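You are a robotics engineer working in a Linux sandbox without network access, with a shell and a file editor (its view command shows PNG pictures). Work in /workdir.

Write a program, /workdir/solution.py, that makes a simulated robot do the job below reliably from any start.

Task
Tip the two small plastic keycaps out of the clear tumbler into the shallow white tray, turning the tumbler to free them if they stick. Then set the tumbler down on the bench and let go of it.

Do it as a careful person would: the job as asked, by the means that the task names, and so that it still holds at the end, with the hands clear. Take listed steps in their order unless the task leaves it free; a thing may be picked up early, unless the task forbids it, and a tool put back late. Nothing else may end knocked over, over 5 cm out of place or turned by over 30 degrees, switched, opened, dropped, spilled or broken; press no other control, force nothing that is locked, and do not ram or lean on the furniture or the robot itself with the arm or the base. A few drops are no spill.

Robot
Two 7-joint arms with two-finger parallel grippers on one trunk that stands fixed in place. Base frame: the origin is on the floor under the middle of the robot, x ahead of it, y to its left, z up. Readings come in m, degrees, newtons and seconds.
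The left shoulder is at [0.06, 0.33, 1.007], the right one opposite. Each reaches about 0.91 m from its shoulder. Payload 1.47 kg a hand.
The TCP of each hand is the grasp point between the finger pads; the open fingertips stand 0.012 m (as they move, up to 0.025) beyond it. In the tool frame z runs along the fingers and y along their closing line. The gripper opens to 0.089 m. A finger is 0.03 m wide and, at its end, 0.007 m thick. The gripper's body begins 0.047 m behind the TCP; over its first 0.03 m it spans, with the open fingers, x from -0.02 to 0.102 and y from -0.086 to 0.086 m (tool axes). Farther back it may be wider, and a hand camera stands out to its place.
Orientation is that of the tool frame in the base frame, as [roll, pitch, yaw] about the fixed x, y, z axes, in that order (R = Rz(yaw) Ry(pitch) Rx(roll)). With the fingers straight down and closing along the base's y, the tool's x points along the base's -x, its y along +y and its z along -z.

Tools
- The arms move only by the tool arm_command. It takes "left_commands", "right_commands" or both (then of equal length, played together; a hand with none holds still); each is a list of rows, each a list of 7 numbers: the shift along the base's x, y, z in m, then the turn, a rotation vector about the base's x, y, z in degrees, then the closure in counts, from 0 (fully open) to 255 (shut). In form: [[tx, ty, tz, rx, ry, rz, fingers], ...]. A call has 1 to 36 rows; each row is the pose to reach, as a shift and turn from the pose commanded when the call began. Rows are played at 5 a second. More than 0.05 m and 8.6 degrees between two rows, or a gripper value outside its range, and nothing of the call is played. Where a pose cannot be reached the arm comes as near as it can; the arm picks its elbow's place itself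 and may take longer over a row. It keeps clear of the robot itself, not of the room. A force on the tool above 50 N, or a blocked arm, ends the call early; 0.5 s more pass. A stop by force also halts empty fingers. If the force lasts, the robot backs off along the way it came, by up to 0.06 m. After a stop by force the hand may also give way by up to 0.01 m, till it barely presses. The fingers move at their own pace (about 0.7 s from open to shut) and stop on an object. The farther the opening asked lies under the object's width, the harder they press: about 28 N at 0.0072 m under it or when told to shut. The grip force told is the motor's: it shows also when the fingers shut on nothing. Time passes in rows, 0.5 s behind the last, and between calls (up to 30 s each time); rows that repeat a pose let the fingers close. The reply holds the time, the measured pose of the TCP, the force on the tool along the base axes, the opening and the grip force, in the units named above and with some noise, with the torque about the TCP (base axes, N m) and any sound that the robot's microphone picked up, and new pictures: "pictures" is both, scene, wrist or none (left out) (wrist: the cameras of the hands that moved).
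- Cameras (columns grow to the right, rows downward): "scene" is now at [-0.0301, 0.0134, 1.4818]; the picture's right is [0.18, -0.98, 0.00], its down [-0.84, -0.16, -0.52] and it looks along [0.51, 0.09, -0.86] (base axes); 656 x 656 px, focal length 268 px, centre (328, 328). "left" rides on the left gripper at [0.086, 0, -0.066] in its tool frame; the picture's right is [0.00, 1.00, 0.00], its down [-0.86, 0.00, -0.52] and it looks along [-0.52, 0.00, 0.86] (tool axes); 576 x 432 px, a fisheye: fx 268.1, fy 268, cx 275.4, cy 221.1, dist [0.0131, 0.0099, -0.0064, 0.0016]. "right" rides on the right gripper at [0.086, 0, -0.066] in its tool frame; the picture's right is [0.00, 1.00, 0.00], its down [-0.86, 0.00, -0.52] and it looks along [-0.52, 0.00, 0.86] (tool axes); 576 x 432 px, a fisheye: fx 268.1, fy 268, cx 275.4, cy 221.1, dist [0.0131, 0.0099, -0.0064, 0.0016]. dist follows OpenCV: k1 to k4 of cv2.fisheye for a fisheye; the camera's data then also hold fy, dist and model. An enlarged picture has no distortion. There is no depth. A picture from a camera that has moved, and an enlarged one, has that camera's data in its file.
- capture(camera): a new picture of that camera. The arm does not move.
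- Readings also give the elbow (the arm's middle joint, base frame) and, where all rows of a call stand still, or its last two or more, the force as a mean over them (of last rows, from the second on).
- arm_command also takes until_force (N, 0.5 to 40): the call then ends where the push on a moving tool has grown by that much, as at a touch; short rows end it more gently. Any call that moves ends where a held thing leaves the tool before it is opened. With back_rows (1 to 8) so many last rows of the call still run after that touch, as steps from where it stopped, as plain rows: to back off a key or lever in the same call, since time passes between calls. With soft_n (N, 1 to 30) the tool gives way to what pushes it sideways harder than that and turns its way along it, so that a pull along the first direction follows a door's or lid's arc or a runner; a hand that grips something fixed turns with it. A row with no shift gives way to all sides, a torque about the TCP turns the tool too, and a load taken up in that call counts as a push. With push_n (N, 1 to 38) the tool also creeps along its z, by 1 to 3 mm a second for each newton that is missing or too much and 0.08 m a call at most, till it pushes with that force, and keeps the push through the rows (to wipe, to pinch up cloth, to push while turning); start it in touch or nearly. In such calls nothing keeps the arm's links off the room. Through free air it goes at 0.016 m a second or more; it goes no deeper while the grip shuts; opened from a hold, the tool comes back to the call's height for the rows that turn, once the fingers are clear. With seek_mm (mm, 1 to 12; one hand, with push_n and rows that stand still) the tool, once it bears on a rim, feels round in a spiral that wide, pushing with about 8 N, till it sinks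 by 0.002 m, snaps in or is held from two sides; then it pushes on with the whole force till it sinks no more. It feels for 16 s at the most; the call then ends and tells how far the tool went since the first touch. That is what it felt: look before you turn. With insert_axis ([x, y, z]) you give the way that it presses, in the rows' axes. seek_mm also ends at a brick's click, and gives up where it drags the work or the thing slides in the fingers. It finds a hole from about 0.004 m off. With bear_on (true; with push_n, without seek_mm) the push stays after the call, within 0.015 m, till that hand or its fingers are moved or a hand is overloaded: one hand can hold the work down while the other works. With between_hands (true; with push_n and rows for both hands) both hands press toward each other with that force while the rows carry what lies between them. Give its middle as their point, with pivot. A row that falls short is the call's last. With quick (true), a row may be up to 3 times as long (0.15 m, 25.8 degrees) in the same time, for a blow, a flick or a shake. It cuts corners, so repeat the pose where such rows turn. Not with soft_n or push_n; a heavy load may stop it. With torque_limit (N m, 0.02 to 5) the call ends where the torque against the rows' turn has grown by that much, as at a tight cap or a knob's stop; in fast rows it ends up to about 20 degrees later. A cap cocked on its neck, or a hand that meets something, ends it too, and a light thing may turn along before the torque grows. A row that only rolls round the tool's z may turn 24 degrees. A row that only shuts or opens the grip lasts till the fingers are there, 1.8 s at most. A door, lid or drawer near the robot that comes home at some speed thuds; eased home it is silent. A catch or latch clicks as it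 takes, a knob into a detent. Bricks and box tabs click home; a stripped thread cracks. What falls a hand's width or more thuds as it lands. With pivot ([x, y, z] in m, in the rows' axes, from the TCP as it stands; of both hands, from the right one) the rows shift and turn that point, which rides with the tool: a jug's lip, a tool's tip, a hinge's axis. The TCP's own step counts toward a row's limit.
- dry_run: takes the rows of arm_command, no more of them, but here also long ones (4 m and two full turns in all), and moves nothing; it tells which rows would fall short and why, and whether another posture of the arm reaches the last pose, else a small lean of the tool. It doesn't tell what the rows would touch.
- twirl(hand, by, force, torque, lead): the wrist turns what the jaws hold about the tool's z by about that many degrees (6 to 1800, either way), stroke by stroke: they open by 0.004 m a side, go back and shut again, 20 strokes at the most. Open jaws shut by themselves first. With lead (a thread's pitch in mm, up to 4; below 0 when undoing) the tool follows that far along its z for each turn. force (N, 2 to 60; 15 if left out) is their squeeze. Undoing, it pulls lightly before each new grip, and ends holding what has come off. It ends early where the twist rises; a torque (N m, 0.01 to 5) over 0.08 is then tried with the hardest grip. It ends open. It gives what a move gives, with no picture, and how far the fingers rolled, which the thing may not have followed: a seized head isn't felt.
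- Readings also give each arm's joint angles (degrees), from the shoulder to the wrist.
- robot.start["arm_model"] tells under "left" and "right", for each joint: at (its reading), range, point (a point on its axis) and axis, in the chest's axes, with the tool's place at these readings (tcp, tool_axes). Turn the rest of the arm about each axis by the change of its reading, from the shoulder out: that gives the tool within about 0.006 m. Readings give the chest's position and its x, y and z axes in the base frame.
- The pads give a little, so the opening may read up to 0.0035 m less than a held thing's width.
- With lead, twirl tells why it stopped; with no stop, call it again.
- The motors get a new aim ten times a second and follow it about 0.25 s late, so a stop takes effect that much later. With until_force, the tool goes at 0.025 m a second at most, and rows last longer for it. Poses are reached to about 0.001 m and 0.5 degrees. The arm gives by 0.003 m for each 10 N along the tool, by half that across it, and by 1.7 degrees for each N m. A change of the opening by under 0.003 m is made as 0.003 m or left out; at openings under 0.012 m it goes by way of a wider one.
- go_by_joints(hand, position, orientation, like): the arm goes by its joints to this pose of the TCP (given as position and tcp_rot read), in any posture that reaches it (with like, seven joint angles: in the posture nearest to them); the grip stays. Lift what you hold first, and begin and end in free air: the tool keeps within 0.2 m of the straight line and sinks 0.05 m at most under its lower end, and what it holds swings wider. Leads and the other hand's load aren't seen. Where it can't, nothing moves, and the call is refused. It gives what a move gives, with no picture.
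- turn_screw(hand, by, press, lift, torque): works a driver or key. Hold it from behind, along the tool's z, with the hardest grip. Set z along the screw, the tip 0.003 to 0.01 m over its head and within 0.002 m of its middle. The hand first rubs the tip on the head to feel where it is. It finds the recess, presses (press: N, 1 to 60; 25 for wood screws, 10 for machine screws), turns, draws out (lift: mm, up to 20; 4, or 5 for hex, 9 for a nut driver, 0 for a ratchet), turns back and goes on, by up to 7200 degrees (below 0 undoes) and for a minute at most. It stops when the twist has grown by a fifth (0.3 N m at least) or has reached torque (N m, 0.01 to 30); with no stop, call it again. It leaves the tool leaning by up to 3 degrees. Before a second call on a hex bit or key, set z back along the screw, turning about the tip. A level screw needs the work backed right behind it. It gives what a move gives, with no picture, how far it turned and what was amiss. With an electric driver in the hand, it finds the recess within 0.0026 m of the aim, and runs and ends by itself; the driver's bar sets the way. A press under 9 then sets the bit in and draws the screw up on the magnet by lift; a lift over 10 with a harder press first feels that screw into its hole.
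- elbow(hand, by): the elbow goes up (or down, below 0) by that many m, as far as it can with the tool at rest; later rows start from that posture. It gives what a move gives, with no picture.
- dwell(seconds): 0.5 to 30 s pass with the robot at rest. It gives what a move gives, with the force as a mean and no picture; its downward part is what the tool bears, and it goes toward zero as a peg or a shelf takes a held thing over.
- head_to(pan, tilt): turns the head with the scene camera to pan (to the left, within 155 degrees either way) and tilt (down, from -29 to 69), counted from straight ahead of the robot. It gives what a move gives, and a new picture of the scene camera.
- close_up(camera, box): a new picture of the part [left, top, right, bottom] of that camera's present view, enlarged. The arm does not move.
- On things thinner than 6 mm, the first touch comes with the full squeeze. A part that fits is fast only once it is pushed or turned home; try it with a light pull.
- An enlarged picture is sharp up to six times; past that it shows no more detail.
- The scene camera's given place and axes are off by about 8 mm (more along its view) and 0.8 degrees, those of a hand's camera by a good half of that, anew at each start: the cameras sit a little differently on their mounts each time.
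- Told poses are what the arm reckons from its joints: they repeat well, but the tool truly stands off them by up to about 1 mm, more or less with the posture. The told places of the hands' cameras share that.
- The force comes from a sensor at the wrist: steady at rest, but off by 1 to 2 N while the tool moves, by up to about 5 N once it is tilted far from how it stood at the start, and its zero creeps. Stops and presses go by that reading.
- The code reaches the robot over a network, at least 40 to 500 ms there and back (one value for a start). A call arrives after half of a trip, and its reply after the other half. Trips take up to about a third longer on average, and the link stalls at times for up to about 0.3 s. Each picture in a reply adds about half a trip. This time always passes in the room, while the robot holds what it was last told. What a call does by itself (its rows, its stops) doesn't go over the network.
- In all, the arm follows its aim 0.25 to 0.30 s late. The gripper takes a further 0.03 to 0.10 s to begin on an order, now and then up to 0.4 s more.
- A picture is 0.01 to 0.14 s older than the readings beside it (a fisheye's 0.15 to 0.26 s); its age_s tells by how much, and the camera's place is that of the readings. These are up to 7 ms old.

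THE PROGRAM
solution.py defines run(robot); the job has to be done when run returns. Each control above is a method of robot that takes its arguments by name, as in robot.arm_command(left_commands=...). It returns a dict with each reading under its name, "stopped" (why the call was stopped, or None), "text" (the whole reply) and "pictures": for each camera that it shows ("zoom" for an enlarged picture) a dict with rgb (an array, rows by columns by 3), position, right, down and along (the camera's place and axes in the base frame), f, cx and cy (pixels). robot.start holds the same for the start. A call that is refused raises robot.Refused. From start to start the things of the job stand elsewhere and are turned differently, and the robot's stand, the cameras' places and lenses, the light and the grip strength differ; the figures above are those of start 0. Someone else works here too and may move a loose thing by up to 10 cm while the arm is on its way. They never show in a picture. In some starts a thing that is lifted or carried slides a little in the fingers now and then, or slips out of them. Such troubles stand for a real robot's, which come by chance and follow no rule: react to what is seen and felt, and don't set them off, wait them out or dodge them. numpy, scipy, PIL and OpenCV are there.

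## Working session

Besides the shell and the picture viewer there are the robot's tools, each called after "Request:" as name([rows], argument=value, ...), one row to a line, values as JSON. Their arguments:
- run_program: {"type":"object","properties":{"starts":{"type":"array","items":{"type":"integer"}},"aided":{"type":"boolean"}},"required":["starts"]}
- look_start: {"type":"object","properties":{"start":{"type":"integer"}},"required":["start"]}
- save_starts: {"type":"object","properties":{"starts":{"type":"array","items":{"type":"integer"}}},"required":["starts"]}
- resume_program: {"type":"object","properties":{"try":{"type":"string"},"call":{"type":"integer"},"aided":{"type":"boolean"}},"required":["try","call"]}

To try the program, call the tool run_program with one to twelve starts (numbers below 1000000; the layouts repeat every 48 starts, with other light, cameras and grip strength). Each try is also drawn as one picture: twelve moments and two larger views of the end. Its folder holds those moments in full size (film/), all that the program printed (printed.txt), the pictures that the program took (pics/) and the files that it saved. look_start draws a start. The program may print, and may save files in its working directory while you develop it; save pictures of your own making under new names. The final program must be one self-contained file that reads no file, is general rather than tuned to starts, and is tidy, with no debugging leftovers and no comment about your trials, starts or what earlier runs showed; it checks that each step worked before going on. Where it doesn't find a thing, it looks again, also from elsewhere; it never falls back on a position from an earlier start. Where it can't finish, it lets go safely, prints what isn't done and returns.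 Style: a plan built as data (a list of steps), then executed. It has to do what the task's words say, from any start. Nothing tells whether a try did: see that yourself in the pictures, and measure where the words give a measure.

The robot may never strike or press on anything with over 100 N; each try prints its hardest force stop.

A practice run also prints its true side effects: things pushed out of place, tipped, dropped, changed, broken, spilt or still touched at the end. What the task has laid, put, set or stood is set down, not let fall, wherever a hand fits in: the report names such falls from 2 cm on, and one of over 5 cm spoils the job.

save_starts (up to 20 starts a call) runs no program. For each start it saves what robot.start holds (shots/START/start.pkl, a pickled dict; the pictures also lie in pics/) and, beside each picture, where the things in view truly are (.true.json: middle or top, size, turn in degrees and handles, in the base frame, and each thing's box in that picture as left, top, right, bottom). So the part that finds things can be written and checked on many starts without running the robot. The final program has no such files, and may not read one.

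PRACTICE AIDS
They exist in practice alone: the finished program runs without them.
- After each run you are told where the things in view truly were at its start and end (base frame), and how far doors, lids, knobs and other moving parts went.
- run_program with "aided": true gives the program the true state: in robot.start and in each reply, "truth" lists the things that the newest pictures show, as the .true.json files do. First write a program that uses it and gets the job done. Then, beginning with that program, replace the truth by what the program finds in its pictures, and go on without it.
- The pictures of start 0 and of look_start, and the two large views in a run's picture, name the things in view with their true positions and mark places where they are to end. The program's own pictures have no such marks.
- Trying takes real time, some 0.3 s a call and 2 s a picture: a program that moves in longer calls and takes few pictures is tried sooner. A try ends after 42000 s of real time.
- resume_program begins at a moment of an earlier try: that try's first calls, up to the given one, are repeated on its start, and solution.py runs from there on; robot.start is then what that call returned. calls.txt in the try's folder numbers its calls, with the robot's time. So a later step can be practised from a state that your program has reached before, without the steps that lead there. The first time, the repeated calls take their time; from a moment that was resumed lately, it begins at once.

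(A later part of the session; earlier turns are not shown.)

```bash
cd /workdir && ls && wc -l src/* && cat build.sh && cat src/a_geom.py src/b_view.py
```

```text
build.sh
ed.py
exp1.py
exp2.py
exp_base.py
kin.py
lg.py
mont.py
pics
plan0.py
runs
shots
show_truth.py
showlog.py
sm.py
solution.py
src
src_v0
src_v1
start0
t1.py
t10.py
t11.py
t12.py
t13.py
t14.py
t15.py
t16.py
t17.py
t2.py
t3.py
t4.py
t5.py
t6.py
t7.py
t8.py
t9.py
tr.sh
view
views.pkl
  145 src/a_geom.py
  340 src/b_view.py
  190 src/c_plan.py
   86 src/d_hand.py
  323 src/e_job.py
   65 src/z_dev.py
   25 src/z_fault.py
 1174 total
#!/bin/bash
cd /workdir
cat src/a_geom.py src/b_view.py src/c_plan.py src/d_hand.py src/e_job.py > solution.py
[ "$1" = final ] || cat src/z_dev.py $2 >> solution.py
python3 -c "import ast;ast.parse(open('solution.py').read())" && python3 -m pyflakes solution.py 2>/dev/null; wc -l solution.py
"""Tip two keycaps out of a clear tumbler into a shallow tray, then set the tumbler down."""
from collections import namedtuple

import cv2
import numpy as np
from scipy import ndimage
from scipy.spatial.transform import Rotation

# Sizes of the things (m).
BENCH = 0.74                      # nominal height of the bench; measured anew by the hand's camera
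CUP_HEIGHT, CUP_TOP, CUP_FOOT, CUP_FLOOR = 0.092, 0.039, 0.0345, 0.012
TRAY_HALF, TRAY_CORNER = np.array([0.0675, 0.0475]), 0.010
TRAY_HEIGHT, TRAY_FLOOR, TRAY_WALL = 0.014, 0.004, 0.003
CAP_SIZE = 0.016

# The keycaps, and by how much each is at least bluer than the tray and than the bench.
CAPS = ("orange", "blue")
ON_WHITE, ON_WOOD = {"orange": -0.7, "blue": 0.145}, {"orange": -0.5, "blue": 0.46}

# The grip: from the side, fingers pointing a little down, camera above the rim.
GRIP_PITCH, GRIP_HEIGHT, GRIP_SHORT = 18.0, 0.038, 0.004
OPEN, SHUT = 0, 255
HELD_WIDTH = (0.066, 0.083)       # opening of the fingers on the tumbler
CARRY_HEIGHT = 0.038              # of the tumbler's foot: clear of the tray even after sliding in the fingers

# Tilts of the tumbler (degrees): for looking at the tray, just before the keycaps may slide,
# from which on the rim sinks no further, and to end a pour.
TILT_LOOK, TILT_BRINK, TILT_LOW, TILT_POUR = 58.0, 92.0, 98.0, 113.0

UP = np.array([0.0, 0.0, 1.0])
SIDE = {"left": 1.0, "right": -1.0}

# Outline of the hand and wrist in the tool frame: x, y, z and the radius round that point.
HAND_SHAPE = np.array(
    [[i * x, j * y, z, r] for i in (-1, 1) for j in (-1, 1) for x, y, z, r in (
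        (0.015, 0.044, 0.018, 0.0), (0.015, 0.048, 0.003, 0.0), (0.016, 0.052, -0.012, 0.0),
        (0.016, 0.058, -0.027, 0.0), (0.016, 0.071, -0.042, 0.0), (0.012, 0.082, -0.055, 0.002),
        (0.012, 0.082, -0.075, 0.002), (0.0, 0.018, -0.11, 0.04))]
    + [[x, j * 0.018, z, 0.003] for j in (-1, 1) for x in (0.072, 0.102) for z in (-0.05, -0.085)]
    + [[0.0, 0.0, z, 0.047] for z in (-0.16, -0.205, -0.25)])


class Trouble(Exception):
    """A step did not have the effect that it should have had."""


# ---------------------------------------------------------------- geometry

def turn(axis, degrees):
    """Rotation matrix, or a stack of them, about a base axis."""
    vector = np.multiply.outer(np.radians(degrees), np.eye(3)["xyz".index(axis)])
    return Rotation.from_rotvec(vector).as_matrix()


def apply(rot, vector):
    return np.einsum("...ij,...j->...i", rot, vector)


def transposed(rot):
    return np.swapaxes(rot, -1, -2)


def bearing(vector):
    return np.degrees(np.arctan2(vector[..., 1], vector[..., 0]))


def level(degrees):
    """Horizontal unit vector with this bearing."""
    return turn("z", degrees)[..., 0]


class Pose(namedtuple("Pose", "p R")):
    """A place and its axes; both may be stacks."""

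    def __matmul__(self, other):
        return Pose(self.p + apply(self.R, other.p), self.R @ other.R)

    def inverse(self):
        return Pose(-apply(transposed(self.R), self.p), transposed(self.R))

    def shifted(self, by):
        return Pose(self.p + by, self.R)

    def at_height(self, z):
        return Pose(self.p * (1 - UP) + z * UP, self.R)

    def pick(self, index):
        return Pose(self.p[index], self.R[index])

    def place(self, points):
        return self.p[..., None, :] + points @ transposed(self.R)

    def toward(self, other, part):
        swing = Rotation.from_matrix(other.R @ transposed(self.R)).as_rotvec()
        return Pose(self.p + (other.p - self.p) * part, Rotation.from_rotvec(swing * part).as_matrix() @ self.R)

    def gap(self, other):
        """Distance (m) and angle (degrees) to another pose."""
        angle = Rotation.from_matrix(other.R @ transposed(self.R)).magnitude()
        return np.linalg.norm(other.p - self.p, axis=-1), np.degrees(angle)

    def tilt(self):
        return np.degrees(np.arccos(np.clip(self.R[..., 2, 2], -1, 1)))


def between(start, end, count):
    return [start.toward(end, k / count) for k in range(1, count + 1)]


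# The tool in the tumbler's frame, whose origin is the middle of its foot and whose z is its axis.
GRIP = Pose(np.array([-GRIP_SHORT, 0.0, GRIP_HEIGHT]), turn("y", GRIP_PITCH - 90) @ turn("x", 180))
CUP_SHAPE = np.array([(CUP_FOOT + (CUP_TOP - CUP_FOOT) * h) * level(a) + CUP_HEIGHT * h * UP
                      for h in np.linspace(0, 1, 11) for a in range(0, 360, 15)])


def tray_distance(tray, points):
    """How far the points lie outside the tray's outline, seen from above (below 0: inside)."""
    over = np.abs((points - tray.p) @ tray.R)[..., :2] - (TRAY_HALF - TRAY_CORNER)
    return np.linalg.norm(np.maximum(over, 0), axis=-1) + np.minimum(over.max(-1), 0) - TRAY_CORNER


class Ground(namedtuple("Ground", "tray caps")):
    """The bench with the tray on it, and the keycaps (colour: place) known to lie in the tray."""

    def height(self, points):
        distance = tray_distance(self.tray, points)
        wall = TRAY_HEIGHT - np.maximum(np.abs(distance + TRAY_WALL / 2) - 0.006, 0)
        height = np.maximum(wall, np.where(distance < 0, TRAY_FLOOR, 0.0))
        for cap in self.caps.values():
            near = np.linalg.norm((points - cap)[..., :2], axis=-1) < CAP_SIZE
            height = np.maximum(height, near * (TRAY_FLOOR + CAP_SIZE))
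        return self.tray.p[2] + height

    def rise(self, tool, held):
        """How far the tool has to go up (below 0: may go down) for hand and tumbler to be just clear."""
        glass, hand = (tool @ held.inverse()).place(CUP_SHAPE), tool.place(HAND_SHAPE[:, :3])
        return np.maximum((self.height(glass) + 0.0025 - glass[..., 2]).max(-1),
                          (self.height(hand) + 0.004 + HAND_SHAPE[:, 3] - hand[..., 2]).max(-1))

    def aloft(self, tool, held):
        """The tool's pose moved up or down to the height for carrying the tumbler."""
        lowest = (tool @ held.inverse()).place(CUP_SHAPE)[..., 2].min(-1)
        rise = np.maximum(self.tray.p[2] + CARRY_HEIGHT - lowest, self.rise(tool, held) + 0.012)
        return tool.shifted(np.multiply.outer(rise, UP))


# ---------------------------------------------------------------- pictures

class View:
    """A picture with its camera. A mount is the camera's offset from its given place: shift and turn."""

    def __init__(self, picture, tool=None):
        self.rgb = picture["rgb"].astype(np.float32)
        self.tool = tool
        self.camera = Pose(np.array(picture["position"], float),
                           np.array([picture["right"], picture["down"], picture["along"]], float).T)
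        self.focal = np.array([picture["f"], picture.get("fy", picture["f"])])
        self.centre = np.array([picture["cx"], picture["cy"]])
        self.dist = picture["dist"] if picture.get("model") == "fisheye" else None
        self.mount = np.zeros(6)
        self.grey = self.rgb.mean(2)
        smooth = cv2.GaussianBlur(self.rgb, (0, 0), 0.7) + 4
        self.blueness = np.log(smooth[..., 2] / smooth[..., 0])

    def project(self, points, mount=None):
        mount = self.mount if mount is None else mount
        camera = self.camera @ Pose(mount[:3], Rotation.from_rotvec(mount[3:]).as_matrix())
        local = (points - camera.p) @ camera.R
        if self.dist is None:
            return local[..., :2] / np.maximum(local[..., 2:], 1e-3) * self.focal + self.centre
        off = np.maximum(np.linalg.norm(local[..., :2], axis=-1, keepdims=True), 1e-9)
        angle = np.minimum(np.arctan2(off, local[..., 2:]), 1.6)
        bent = angle * (1 + sum(k * angle ** (2 * n + 2) for n, k in enumerate(self.dist)))
        return local[..., :2] / off * bent * self.focal + self.centre

    @staticmethod
    def sample(image, pixels):
        """The image at a two-dimensional array of pixels; 0 outside it."""
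        return cv2.remap(image.astype(np.float32, copy=False), pixels.astype(np.float32), None, cv2.INTER_LINEAR)

    def dark_lines(self, width):
        """How much darker each pixel is than both of its sides, for lines under this many pixels wide."""
        log = np.log(cv2.GaussianBlur(self.grey, (0, 0), 0.6) + 12)
        disc = cv2.getStructuringElement(cv2.MORPH_ELLIPSE, (width, width))
        return cv2.GaussianBlur(cv2.morphologyEx(log, cv2.MORPH_BLACKHAT, disc), (0, 0), width / 10)

    def paleness(self):
        """Blueness of what is bright: high on the white tray, low on the wood."""
        return cv2.GaussianBlur(self.blueness * (self.grey > 45) - 0.5 * (self.grey <= 45), (0, 0), 0.6)

    def clear(self, *blocks):
        """Mask of the pixels that show the room, less the outlines of the given point sets."""
        mask = np.zeros(self.grey.shape, np.uint8)
        mask[4:-4, 4:-4] = 1
        if self.dist is not None:
            rows, columns = np.indices(mask.shape)
            mask[np.hypot(columns - self.centre[0], rows - self.centre[1]) > 1.04 * self.focal[0]] = 0
            mask[int(self.centre[1] + 0.62 * self.focal[1]):] = 0
        for points in blocks:
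            hull = cv2.convexHull(self.project(points).round().astype(np.int32))
            cv2.fillConvexPoly(mask, hull, 0)
            cv2.polylines(mask, [hull], True, 0, 7)
        return mask

    def fingers(self):
        """The outlines of the two fingers of the hand that carries this camera."""
        if self.tool is None:
            return []
        shape = HAND_SHAPE[(HAND_SHAPE[:, 3] == 0) & (HAND_SHAPE[:, 1] > 0), :3]
        shape = np.r_[shape + [0, 0.007, 0], shape * [1, 0, 1] + [0, 0.042, 0]]
        return [self.tool.place(shape * [1, side, 1]) for side in (-1, 1)]


Fit = namedtuple("Fit", "values doubt support seen")


def fit_outline(view, outline, guess, spread, image, least, reaches, mask, line=False):
    """Fit a model's outline to the image's lines, or to its steps down towards the outside.

    outline(values) gives pixels on the outline and pixels just ahead of them. The result holds the
    values, their standard errors, the share of the visible outline that the image bears out, and the
    share of the outline that is visible.
    """
    values, spread = np.array(guess, float), np.array(spread, float)
    for reach in reaches:
        pixels, ahead = outline(values)
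        normal = (ahead - pixels)[:, ::-1] * [-1, 1]
        normal /= np.maximum(np.linalg.norm(normal, axis=1, keepdims=True), 1e-9)
        steps = np.arange(-reach, reach + 0.1, 0.25)
        probes = pixels[:, None] + steps[:, None] * normal[:, None]
        if line:
            response = view.sample(image, probes)
        else:
            response = view.sample(image, probes - normal[:, None]) - view.sample(image, probes + normal[:, None])
        response = response * (view.sample(mask, probes) > 0.99)
        best = np.argmax(response * (1 - 0.4 * (steps / reach) ** 2), axis=1)
        visible = view.sample(mask, pixels[None])[0] > 0.99
        found = visible & (response[np.arange(len(best)), best] > least)
        target = pixels + steps[best, None] * normal

        def misses(trial):
            return ((outline(trial)[0] - target) * normal).sum(1)

        for _ in range(3):
            miss = misses(values)
            slopes = np.array([(misses(values + 0.01 * step) - miss) / 0.01 for step in np.diag(spread)]).T
            weight = 0.25 * found / (1 + (miss / max(reach / 4, 0.8)) ** 2) ** 2
            pull = slopes.T @ (weight * miss) + (values - guess) / spread
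            variance = np.linalg.inv(slopes.T @ (weight[:, None] * slopes) + np.eye(len(values)))
            values -= spread * (variance @ pull)
    support = (found & (np.abs(misses(values)) < 1.8)).sum() / max(visible.sum(), 1)
    return Fit(values, spread * np.sqrt(np.diag(variance)), support, visible.mean())


def fit_mount(view, width):
    """Where the hand's camera truly sits, from the edges of the open fingers in its picture."""
    corners = np.array([[0.015, 0.0065, 0.012], [0.015, 0.003, 0.012], [0.011, 0, 0.012], [-0.012, 0, 0.012],
                        [-0.015, 0, 0.008], [-0.015, 0, -0.022]]) + [0, width / 2, 0]
    edges = [np.linspace(a, b, n) for a, b, n in zip(corners[::2], corners[1::2], (8, 20, 20))]
    points = np.concatenate(edges)
    ahead = np.concatenate([edge + 0.01 * (edge[-1] - edge[0]) for edge in edges])
    points, ahead = np.r_[points, ahead * [1, -1, 1]], np.r_[ahead, points * [1, -1, 1]]
    both = view.tool.place(np.array([points, ahead]))
    darkness = -np.minimum(cv2.GaussianBlur(view.grey, (0, 0), 0.8), 130)
    return fit_outline(view, lambda mount: view.project(both, mount), np.zeros(6), [0.004] * 3 + [0.006] * 3,
                       darkness, 8, (24, 24, 12, 6, 3), np.ones_like(darkness))


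def circle(radius, height, count):
    """Points round the tumbler's axis, and points just ahead of them."""
    return np.array([radius * level(np.arange(count) * 360 / count + ahead) + height * UP for ahead in (0, 1)])


# The dark lines in the glass: its rim from afar; its rim and the edge of its floor from between the fingers.
RIM = circle(CUP_TOP - 0.0005, CUP_HEIGHT, 120)
RIM_AND_FLOOR = np.hstack([circle(CUP_TOP - 0.0016, CUP_HEIGHT, 120), circle(CUP_FOOT - 0.0023, CUP_FLOOR, 60)])


def fit_standing_cup(view, cup, spread):
    """The middle of the upright tumbler's foot, from the dark line of its rim."""
    return fit_outline(view, lambda foot: view.project(foot + RIM), cup, spread, view.dark_lines(11), 0.04,
                       (12, 8, 4, 3), view.clear(*view.fingers()), line=True)


def fit_held_cup(view, last):
    """The tool's pose in the frame of the tumbler between its fingers, and the fit."""
    def held(values):
        return Pose(GRIP.p + values[..., :3], Rotation.from_rotvec(values[..., 3:]).as_matrix() @ GRIP.R)

    def pixels(values, points):
        return view.project((view.tool @ held(values).inverse()).place(points))

    lines = np.maximum(view.dark_lines(15), view.dark_lines(7))
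    capped = np.minimum(lines, 0.2)
    ridges = cv2.GaussianBlur(capped, (0, 0), 3) - cv2.GaussianBlur(capped, (0, 0), 12)
    grid = np.stack(np.meshgrid(np.arange(-0.018, 0.0181, 0.002), 0, np.arange(-0.009, 0.051, 0.003), 0,
                                np.radians(np.arange(-45, 45.1, 3)), 0), axis=-1).reshape(-1, 6)
    anywhere = grid[np.argmax(view.sample(ridges, pixels(grid, RIM_AND_FLOOR[0, ::3])).mean(1))]
    as_before = np.r_[last.p - GRIP.p, Rotation.from_matrix(last.R @ GRIP.R.T).as_rotvec()] * [1, 0, 1, 0, 1, 0]
    fits = [fit_outline(view, lambda values: pixels(values, RIM_AND_FLOOR), guess, (0.01, 0.0015, 0.01, 0.04, 0.2, 0.001),
                        lines, 0.05, (14, 8, 5, 4), view.clear(), line=True) for guess in (as_before, anywhere)]
    fit = fits[int(fits[1].support > fits[0].support + 0.04)]
    return held(fit.values), fit


def tray_outline():
    """Points round the tray's upper edge, and the outward direction at each."""
    inner, points, outward = TRAY_HALF - TRAY_CORNER, [], []
    for quarter, signs in enumerate(((1, 1), (-1, 1), (-1, -1), (1, -1))):
        corner, last = np.r_[inner * signs, 0], np.r_[inner * (signs[1], -signs[0]), 0]
        count = int(np.linalg.norm(corner - last) / 0.004)
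        points += [*np.linspace(last, corner, count), corner, corner]
        outward += [level(90 * quarter + angle) for angle in [0] * count + [30, 60]]
    return np.array(points) + TRAY_CORNER * np.array(outward), np.array(outward)


TRAY_EDGE, TRAY_OUTWARD = tray_outline()

# Doubt about the tray's pose before the hand has seen it, and what is added from one view to the next.
TRAY_UNSEEN, TRAY_DRIFT = np.array([0.015, 0.015, 0.0015, 5.0]), np.array([0.002, 0.002, 0.001, 1.5])


def fit_tray(view, tray, spread, blocks=()):
    """The tray's pose from its outline against the wood, and the fit. The spread is in the tray's axes, then its yaw."""
    def pose(values):
        return tray @ Pose(values[:3], turn("z", values[3]))

    facing = (((view.camera.p - tray.p) @ tray.R - TRAY_EDGE) * TRAY_OUTWARD).sum(1, keepdims=True) > 0
    edge = TRAY_EDGE + np.where(facing, -0.001 * TRAY_OUTWARD, (TRAY_HEIGHT - 0.0013) * UP)
    both = np.array([edge, edge + 0.0005 * np.cross(UP, TRAY_OUTWARD)])
    fit = fit_outline(view, lambda values: view.project(pose(values).place(both)), np.zeros(4), spread,
                      view.paleness(), 0.07, (14, 8, 4, 3), view.clear(*view.fingers(), *blocks))
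    return pose(fit.values), fit


def follow_tray(view, tray, doubt, bench, blocks):
    """The tray's pose and the doubt about it, brought up to date by a view from the hand."""
    doubt = np.hypot(doubt, TRAY_DRIFT)
    near, fit = fit_tray(view, tray.at_height(bench), doubt, blocks)
    if fit.seen < 0.2:
        return tray, doubt
    elsewhere = fit.support < 0.92 and find_tray(view, near.p, 0.125, blocks)
    if elsewhere:
        elsewhere, other = fit_tray(view, elsewhere.at_height(bench), TRAY_UNSEEN, blocks)
        if other.support > max(fit.support + 0.08, 0.85):
            return elsewhere, other.doubt
    return (near, fit.doubt) if fit.support > 0.75 else (tray, TRAY_UNSEEN)


def peaks(score, count, apart):
    """Indices of the highest cells that are the highest within this many cells."""
    rows, columns = np.nonzero(score == ndimage.maximum_filter(score, 2 * apart + 1))
    order = np.argsort(-score[rows, columns])[:count]
    return list(zip(rows[order], columns[order]))


def square(cell, count):
    """Level grid of points round the origin."""
    steps = np.arange(-count, count + 1) * cell
    return np.stack([*np.meshgrid(steps, steps), np.zeros((len(steps),) * 2)], axis=-1)


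def find_tray(view, middle, half, blocks=()):
    """The tray's pose, searched for on the bench round the middle; None if it does not show."""
    cell, lift = 0.003, TRAY_HEIGHT / 2 * UP
    places = middle + lift + square(cell, round(half / cell))
    pixels = view.project(places)
    seen = (view.sample(view.clear(*view.fingers(), *blocks), pixels) > 0.99).astype(np.float32)
    if seen.sum() < 500:
        return None
    paleness = view.sample(view.paleness(), pixels)
    pale = np.clip((paleness - np.percentile(paleness[seen > 0], 25) - 0.15) / 0.15, 0, 1) * seen
    yaws, scores = np.arange(0, 180, 7.5), []
    for yaw in yaws:
        distance = tray_distance(Pose(np.zeros(3), turn("z", yaw)), square(cell, 32))
        zones = (distance < -0.003, abs(distance + 0.008) < 0.005, abs(distance - 0.011) < 0.005)
        score = 0
        for weight, zone in zip((0.4, 0.6, -1), zones):
            total, share = (cv2.filter2D(image, -1, zone / zone.sum(), borderType=cv2.BORDER_CONSTANT)
                            for image in (pale, seen))
            score = score + weight * total / np.maximum(share, 0.45 if weight > 0 else 0.1)
        scores.append(score)
    best, yaw = np.max(scores, axis=0), yaws[np.argmax(scores, axis=0)]
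    found = []
    for index in peaks(best, 6, 10):
        guess = Pose(places[index] - lift, turn("z", yaw[index]))
        tray, fit = fit_tray(view, guess, (0.015, 0.015, 0.008, 6), blocks)
        off = abs(tray.p[2] - middle[2]) / np.linalg.norm(view.camera.p - tray.p)
        if best[index] > 0.6 and fit.support > 0.7 and fit.seen > 0.35 and off < 0.045 and fit.doubt[2] < 0.0065:
            found.append((fit.support + fit.seen, tray))
    return max(found, key=lambda pair: pair[0])[1] if found else None


def find_cup(view, middle, half):
    """The foot of the upright tumbler, searched for round the middle; None if it does not show."""
    cell = 0.0015
    places = middle + CUP_HEIGHT * UP + square(cell, round(half / cell))
    lines = view.sample(np.minimum(view.dark_lines(11), 0.15) * view.clear(*view.fingers()), view.project(places))
    off = np.linalg.norm(square(cell, 36), axis=-1) - CUP_TOP
    ring, beside = np.exp(-(off / 0.002) ** 2), np.exp(-((abs(off) - 0.007) / 0.003) ** 2)
    score = cv2.filter2D(lines, -1, ring / ring.sum() - beside / beside.sum(), borderType=cv2.BORDER_CONSTANT)
    for index in peaks(score, 4, 12):
        fit = fit_standing_cup(view, places[index] - CUP_HEIGHT * UP, (0.01, 0.01, 0.01))
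        grey = view.sample(view.grey, view.project(fit.values + CUP_HEIGHT * UP + square(cell, 36)))
        see_through = np.median(grey[off < -0.006]) > 0.65 * np.median(grey[off > 0.006])
        if score[index] > 0.035 and fit.support > 0.7 and fit.seen > 0.5 and see_through \
                and abs(fit.values[2] - middle[2]) < 0.03:
            return fit.values
    return None


CAP_GRID = square(0.001, 70) + CAP_SIZE / 3 * UP


def find_caps(view, places, inside, contrasts):
    """The keycaps that stand out from the floor at those of the places that are inside, as colour: place."""
    if inside.sum() < 1500:
        return {}
    blueness = cv2.GaussianBlur(view.sample(view.blueness, view.project(places)), (0, 0), 1.0)
    shade = np.where(inside, blueness, np.median(blueness[inside]))
    shade -= ndimage.zoom(ndimage.median_filter(shade[::4, ::4], 15), len(shade) / len(shade[::4]), order=1)
    caps = {}
    for colour, contrast in contrasts.items():
        blobs, count = ndimage.label(ndimage.binary_opening(shade / contrast > 0.6, np.ones((5, 5))))
        best = 1.0
        for blob in (blobs == n for n in range(1, count + 1)):
            strength = np.percentile(shade[blob] / contrast, 80)
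            if 50 < blob.sum() < 900 and strength > best:
                caps[colour], best = places[blob].mean(0), strength
    return caps


def caps_in_tray(view, tray, blocks=()):
    places = tray.place(CAP_GRID + TRAY_FLOOR * UP)
    visible = view.sample(view.clear(*view.fingers(), *blocks), view.project(places)) > 0.99
    return find_caps(view, places, visible & (tray_distance(tray, places) < -0.005), ON_WHITE)


def caps_in_cup(view, cup):
    """The keycaps on the bottom of a tumbler that has bare wood below it."""
    places = cup.place(CAP_GRID + CUP_FLOOR * UP)
    visible = view.sample(view.clear(), view.project(places)) > 0.99
    return find_caps(view, places, visible & (np.linalg.norm(CAP_GRID, axis=-1) < CUP_FOOT - 0.005), ON_WOOD)


class Clutter:
    """What a view from the head shows on the bench besides bare wood, the tumbler and the tray."""

    def __init__(self, view, cup, tray):
        self.view, self.bench = view, tray.p[2]
        colour = np.log(cv2.GaussianBlur(view.rgb, (0, 0), 1.2) + 4)
        pixels = view.project((cup + tray.p) / 2 + square(0.005, 25))
        wood = np.median(view.sample(colour, pixels).reshape(-1, 3), axis=0)
        change = colour - wood
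        bare = (np.ptp(change, axis=2) < 0.16) & (np.abs(change.mean(2)) < 0.6)
        walls = np.r_[TRAY_EDGE, TRAY_EDGE + TRAY_HEIGHT * UP]
        bare |= (view.clear(cup + CUP_SHAPE, tray.place(walls)) == 0) & (view.clear() > 0)
        regions, _ = ndimage.label(ndimage.binary_opening(bare, np.ones((5, 5))))
        top = np.argwhere(regions == np.argmax(np.bincount(regions[regions > 0])))[:, ::-1]
        self.top = cv2.fillConvexPoly(np.zeros(bare.shape, np.float32), cv2.convexHull(top.astype(np.int32)), 1)
        self.things = ndimage.binary_dilation(ndimage.binary_opening(~bare, np.ones((2, 2))), iterations=5)
        self.feet = self.things & ndimage.binary_erosion(self.top, iterations=12)

    def shift(self, by):
        """Allow for the head's view having placed everything short by this much."""
        self.view.camera, self.bench = self.view.camera.shifted(by), self.bench + by[2]

    def on_bench(self, points):
        return self.view.project(points * (1 - UP) + self.bench * UP)

    def cost(self, poses, held):
        """A penalty for stacks of tool poses at which hand or tumbler may be inside some other thing."""
        hits = 0
        for tool in poses:
            points = tool.place(np.r_[HAND_SHAPE[:, :3], held.inverse().place(CUP_SHAPE[::5])])
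            points[:, :len(HAND_SHAPE), 2] -= HAND_SHAPE[:, 3]
            hits = hits + (self.view.sample(self.feet, self.on_bench(points))
                           * self.view.sample(self.things, self.view.project(points))).sum(1)
        return 0.8 * np.tanh(hits / 6)

    def is_free(self, spots):
        """Whether the tumbler would stand on bare wood, well in from the edge, at each of these spots."""
        disc = np.concatenate([radius * level(np.arange(0, 360, 20)) for radius in (0.01, 0.025, 0.04, 0.05)])
        return self.view.sample(self.top * ~self.things, self.on_bench(spots[:, None] + disc)).min(1) > 0.5
```

```bash
cd /workdir && cat src/c_plan.py src/d_hand.py
```

```text
# ---------------------------------------------------------------- planning

class ArmModel:
    """Kinematics of one arm, for many postures at once."""

    def __init__(self, start, side):
        model = start["arm_model"][side]
        chest = Pose(np.array(start["chest position"]), np.array(start["chest axes"]).T)
        self.at = np.radians(model["at"])
        self.low, self.high = np.radians(model["range"]).T
        self.points = chest.place(np.array(model["point"]))
        axes = np.array(model["axis"]) @ chest.R.T
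        self.axes = axes / np.linalg.norm(axes, axis=1, keepdims=True)
        self.cross = np.array([np.cross(np.eye(3), axis) for axis in self.axes])
        self.tool = chest @ Pose(np.array(model["tcp"]), np.array(model["tool_axes"]).T)
        self.shoulder = self.points[0]
        self.span = np.linalg.norm(np.diff(self.points[[0, 3, 4]], axis=0), axis=1).sum()
        wrist = (self.tool.p - self.points[4]) @ self.tool.R
        self.hand_length, self.wrist_offset = wrist[2], np.linalg.norm(wrist[:2])

    def forward(self, joints):
        """The tool's pose, and a point and the direction of each joint's axis."""
        change = (joints - self.at)[:, :, None, None]
        turns = np.eye(3) + np.sin(change) * self.cross + (1 - np.cos(change)) * (self.cross @ self.cross)
        rot, shift = np.tile(np.eye(3), (len(joints), 1, 1)), 0.0
        points, axes = np.empty((2, len(joints), 7, 3))
        for j in range(7):
            points[:, j], axes[:, j] = rot @ self.points[j] + shift, rot @ self.axes[j]
            rot = rot @ turns[:, j]
            shift = points[:, j] - rot @ self.points[j]
        return Pose(rot @ self.tool.p + shift, rot @ self.tool.R), points, axes

    def solve(self, joints, goal, rounds=4):
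        """The nearest joints that reach the goal, and what is left of the error."""
        for _ in range(rounds):
            tool, points, axes = self.forward(joints)
            twist = Rotation.from_matrix(goal.R @ transposed(tool.R)).as_rotvec()
            error = np.concatenate([goal.p - tool.p, 0.3 * twist], axis=1)
            rates = np.concatenate([np.cross(axes, tool.p[:, None] - points), 0.3 * axes], axis=2)
            step = (rates @ np.linalg.solve(transposed(rates) @ rates + 1e-4 * np.eye(6), error[..., None]))[..., 0]
            step /= np.maximum(1, np.abs(step).max(1, keepdims=True) / 0.4)
            joints = np.clip(joints + step, self.low, self.high)
        return joints, np.linalg.norm(error, axis=1)

    def strain(self, joints, bench):
        """0 for an easy posture, growing as it nears a limit, the trunk or the bench; inf if barred."""
        _, points, axes = self.forward(joints)
        elbow, wrist = points[:, 3], points[:, 4]
        margins = np.array([
            (np.minimum(joints - self.low, self.high - joints).min(1) - 0.08) / 0.35,
            (np.radians(125) - joints[:, 5]) / 0.35,
            (self.span - np.linalg.norm(wrist - self.shoulder, axis=1) - 0.002) / 0.025,
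            (wrist[:, 2] - 0.065 - 0.04 * np.abs(axes[:, 5, 2]) - bench) / 0.035,
            (elbow[:, 2] - 0.15 - bench) / 0.08,
            (np.linalg.norm(elbow[:, :2], axis=1) - 0.13) / 0.05]).min(0)
        return np.where(margins > 0, np.maximum(1 - margins, 0) ** 2, np.inf)

    def follow(self, joints, path, bench):
        """Joints at the end of the path, and the cost of following it."""
        worst, travel = np.zeros((2, len(joints)))
        joints = joints.copy()
        for pose in path:
            live = np.flatnonzero(np.isfinite(worst))
            if not len(live):
                break
            goal = Pose(np.broadcast_to(pose.p, (len(joints), 3))[live], np.broadcast_to(pose.R, (len(joints), 3, 3))[live])
            moved, error = self.solve(joints[live], goal)
            travel[live] += np.linalg.norm(moved - joints[live], axis=1)
            worst[live] = np.maximum(worst[live], np.where(error < 0.001, self.strain(moved, bench), np.inf))
            joints[live] = moved
        return joints, worst + 0.04 * travel


# Where the rim's lowest point is held (tray frame), where the mouth points (from the tray's x)
# and how far the hand is turned about the tumbler's axis (0: on top of it).
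Pour = namedtuple("Pour", "spot heading spin")


def pour_pose(ground, pour, tilt, held, above=0.0):
    """Tool pose that holds the tumbler at this tilt, as low over the tray as hand and tumbler fit."""
    tray = ground.tray
    axes = tray.R @ turn("z", pour.heading) @ turn("y", tilt) @ turn("z", pour.spin)
    lip = CUP_TOP * level(-pour.spin) + CUP_HEIGHT * UP
    tool = Pose(tray.p + apply(tray.R, pour.spot) - apply(axes, lip), axes) @ held
    return tool.shifted(np.multiply.outer(ground.rise(tool, held) + above, UP))


def lip_height(tool, held):
    """Height of the rim's lowest point."""
    cup = tool @ held.inverse()
    return cup.p[..., 2] + CUP_HEIGHT * cup.R[..., 2, 2] - CUP_TOP * np.sin(np.radians(cup.tilt()))


def pour_options(ground, held):
    """Ways to pour, each with its risk that a keycap hops out: a high drop or little room ahead."""
    grid = np.array([(x, y, heading, spin) for x in np.linspace(-0.04, 0.04, 7) for y in (-0.018, 0.0, 0.018)
                     for heading in range(0, 360, 15) for spin in range(-60, 61, 15)])
    spot = np.c_[grid[:, :2], np.zeros(len(grid))]
    room = []
    for fan, weight in ((0, 1.0), (-25, 1.15), (25, 1.15), (-70, 1.9), (70, 1.9), (180, 2.6)):
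        way = level(grid[:, 2] + fan)[:, :2]
        ahead = ((TRAY_HALF - TRAY_WALL) - np.sign(way) * spot[:, :2]) / np.maximum(np.abs(way), 1e-6)
        room.append(weight * ahead.min(1))
    room = np.min(room, axis=0)
    keep = room > 0.045
    pours = Pour(spot[keep], grid[keep, 2], grid[keep, 3])
    drop = lip_height(pour_pose(ground, pours, TILT_LOW, held), held) - ground.tray.p[2] - TRAY_FLOOR
    return pours, 5 * (drop + 0.008) / room[keep]


def swung(arm, start, place):
    """The start pose carried level to above this place, turning with the arm about its shoulder."""
    swing = bearing(place - arm.shoulder) - bearing(start.p - arm.shoulder)
    return Pose(place * (1 - UP) + start.p * UP, turn("z", swing) @ start.R)


def carry_path(arm, start, end):
    """Swing the tumbler over to the tray, then lean it."""
    over = swung(arm, start, end.p)
    return between(start, over, 4) + between(over, end, 6)


def look_pose(ground, pour, held):
    """Leaning over the tray, with the keycaps still safe in the tumbler and the tray in the camera's view."""
    return ground.aloft(pour_pose(ground, pour, TILT_LOOK, held), held)


def tipping_path(ground, pour, held):
    return [look_pose(ground, pour, held)] + [
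        pour_pose(ground, pour, tilt, held) for tilt in np.linspace(TILT_LOOK + 14, TILT_POUR, 5)]


def rank_pours(arm, joints, starts, costs, ground, held, clutter, most):
    """Pairs of a start (with its joints and cost so far) and a pour, cheapest first: (cost, start's index, pour)."""
    pours, risk = pour_options(ground, held)
    low = pour_pose(ground, pours, TILT_BRINK, held)
    risk = risk + clutter.cost([low], held)
    stretch = np.linalg.norm(low.p - arm.hand_length * low.R[:, :, 2] - arm.shoulder, axis=1) - arm.span
    order = np.argsort(np.where(stretch < arm.wrist_offset, risk + 25 * np.maximum(stretch + 0.02, 0), np.inf))
    _, first = np.unique(np.c_[pours.heading, pours.spin][order], axis=0, return_index=True)
    chosen = order[np.sort(first)][:most]
    pours = Pour(*(field[chosen] for field in pours))
    i, k = (index.ravel() for index in np.indices((len(joints), len(chosen))))
    look, *tipping = (pose.pick(k) for pose in tipping_path(ground, pours, held))
    carrying = carry_path(arm, starts.pick(i), look)
    total = arm.follow(joints[i], carrying + tipping, ground.tray.p[2])[1] + costs[i] + risk[chosen][k]
    live = np.flatnonzero(np.isfinite(total))
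    if len(live):
        total[live] += clutter.cost([pose.pick(live) for pose in carrying[1::2]], held)
    return [(total[n], i[n], Pour(*(field[k[n]] for field in pours))) for n in live[np.argsort(total[live])][:200]]


def approach_poses(cup, yaw):
    """Tool poses for the grip, just short of it, and high above that."""
    grip = Pose(cup, turn("z", yaw)) @ GRIP
    near = grip.shifted(0.02 * UP - 0.075 * level(yaw))
    return grip, near, near.shifted(0.18 * UP - 0.02 * level(yaw))


def grip_options(arm, cup, clutter):
    """Distinct ways for this arm to grip the tumbler: yaw, joints at the grip and high above it, cost."""
    random = np.random.default_rng(0)
    yaw = np.repeat(bearing(cup - arm.shoulder) + np.arange(-45, 46, 15), 60)
    seeds = random.uniform(arm.low, arm.high, (len(yaw), 7))
    seeds[:, :4] = np.radians([30, 65, -20, 90]) + random.normal(0, 0.5, (len(yaw), 4))
    grip, near, high = approach_poses(cup, yaw)
    joints, _ = arm.solve(seeds, grip, 30)
    above, cost = arm.follow(joints, [grip] + between(grip, near, 2) + between(near, high, 3), cup[2])
    cost += clutter.cost([grip, near], GRIP)
    order = np.argsort(cost)[:np.isfinite(cost).sum()]
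    _, first = np.unique(np.c_[yaw, np.round(joints[:, [2, 4, 6]] / 0.8)][order], axis=0, return_index=True)
    keep = order[np.sort(first)][:40]
    return yaw[keep], joints[keep], above[keep], cost[keep]


Grip = namedtuple("Grip", "cost side yaw joints")


def rank_grips(arms, cup, ground, clutter):
    """Hands, sides of approach and postures from which a pour can be reached, best first."""
    grips = []
    for side, arm in arms.items():
        yaw, joints, above, cost = grip_options(arm, cup, clutter)
        if len(yaw):
            lifted = approach_poses(cup, yaw)[0].shifted(CARRY_HEIGHT * UP)
            ranked = rank_pours(arm, joints, lifted, cost, ground, GRIP, clutter, 70)
            grips += {i: Grip(total, side, yaw[i], above[i]) for total, i, _ in reversed(ranked)}.values()
    return sorted(grips, key=lambda grip: grip.cost)


# ---------------------------------------------------------------- moving

class Hand:
    """One arm: keeps its newest readings, takes pictures and plays paths of tool poses."""

    def __init__(self, robot, side):
        self.robot, self.side, self.fingers = robot, side, OPEN
        self.model = ArmModel(robot.start, side)
        self.mount = np.zeros(6)
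        self.read(robot.start)

    def read(self, reply):
        name = self.side + "_"
        self.pose = Pose(np.array(reply[name + "position"], float),
                         Rotation.from_euler("xyz", reply[name + "tcp_rot"], degrees=True).as_matrix())
        self.joints = np.radians([reply[name + "joint angles"]])
        self.width = reply[name + "gripper_width"]
        self.stopped = reply["stopped"]

    def look(self):
        """A view from the hand's camera; open fingers in it tell how the camera sits."""
        view = View(self.robot.capture(camera=self.side)["pictures"][self.side], self.pose)
        if self.fingers == OPEN and not self.mount.any():
            fit = fit_mount(view, self.width)
            self.mount = fit.values if fit.support > 0.9 else self.mount
        view.mount = self.mount
        return view

    def steps(self, path, length, degrees):
        """Poses that pass along the path in even steps no longer than those given."""
        path = [self.pose] + list(path)
        gaps = np.array([a.gap(b) for a, b in zip(path, path[1:])]) / (length, degrees)
        ends = np.r_[0, np.cumsum(gaps.max(1) + 1e-6)]
        marks = np.linspace(0, ends[-1], int(ends[-1]) + 2)[1:]
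        parts = np.interp(marks, ends, np.arange(len(path))).clip(0, len(path) - 1 - 1e-9)
        return [path[int(part)].toward(path[int(part) + 1], part % 1) for part in parts]

    def rows(self, poses):
        return {self.side + "_commands": [
            [*map(float, pose.p - self.pose.p),
             *map(float, Rotation.from_matrix(pose.R @ self.pose.R.T).as_rotvec(degrees=True)), self.fingers]
            for pose in poses]}

    def move(self, path, length=0.025, degrees=5.0, **options):
        """Follow the path, in rows no longer than given. True if the tool got to its end."""
        poses = self.steps(path, length, degrees)
        poses.append(poses[-1])
        for first in range(0, len(poses), 36):
            self.read(self.robot.arm_command(**self.rows(poses[first:first + 36]), pictures="none", **options))
            if self.stopped:
                return False
        distance, angle = self.pose.gap(poses[-1])
        return distance < 0.004 and angle < 2.0

    def go(self, path, **options):
        """Follow a path that has to be free."""
        if not self.move(path, **options):
            raise Trouble(f"the {self.side} hand did not get there ({self.stopped or 'out of reach'})")

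    def can_follow(self, path):
        return not any("fall short" in key for key in self.robot.dry_run(**self.rows(path)))

    def set_fingers(self, closure):
        self.fingers = closure
        self.read(self.robot.arm_command(**self.rows([self.pose] * 3), pictures="none"))

    def go_by_joints(self, pose, joints):
        """Go to the pose in the posture nearest to these joints. False if the robot has no way there."""
        orientation = Rotation.from_matrix(pose.R).as_euler("xyz", degrees=True)
        try:
            self.read(self.robot.go_by_joints(hand=self.side, position=pose.p.tolist(), orientation=orientation.tolist(),
                                              like=np.degrees(joints).tolist()))
        except self.robot.Refused:
            return False
        if self.stopped:
            raise Trouble(f"the {self.side} arm was stopped ({self.stopped})")
        return True

    def swing(self, outward):
        """Turn the whole arm about its shoulder, till it points this many degrees outward."""
        shoulder = self.model.shoulder
        angle = SIDE[self.side] * outward - bearing(self.pose.p - shoulder)
        if abs(angle) > 3:
            turns = [Pose(shoulder, turn("z", part)) for part in np.linspace(0, angle, 8)]
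            self.move([about @ self.pose.shifted(-shoulder) for about in turns], 0.045, 8.0)
```

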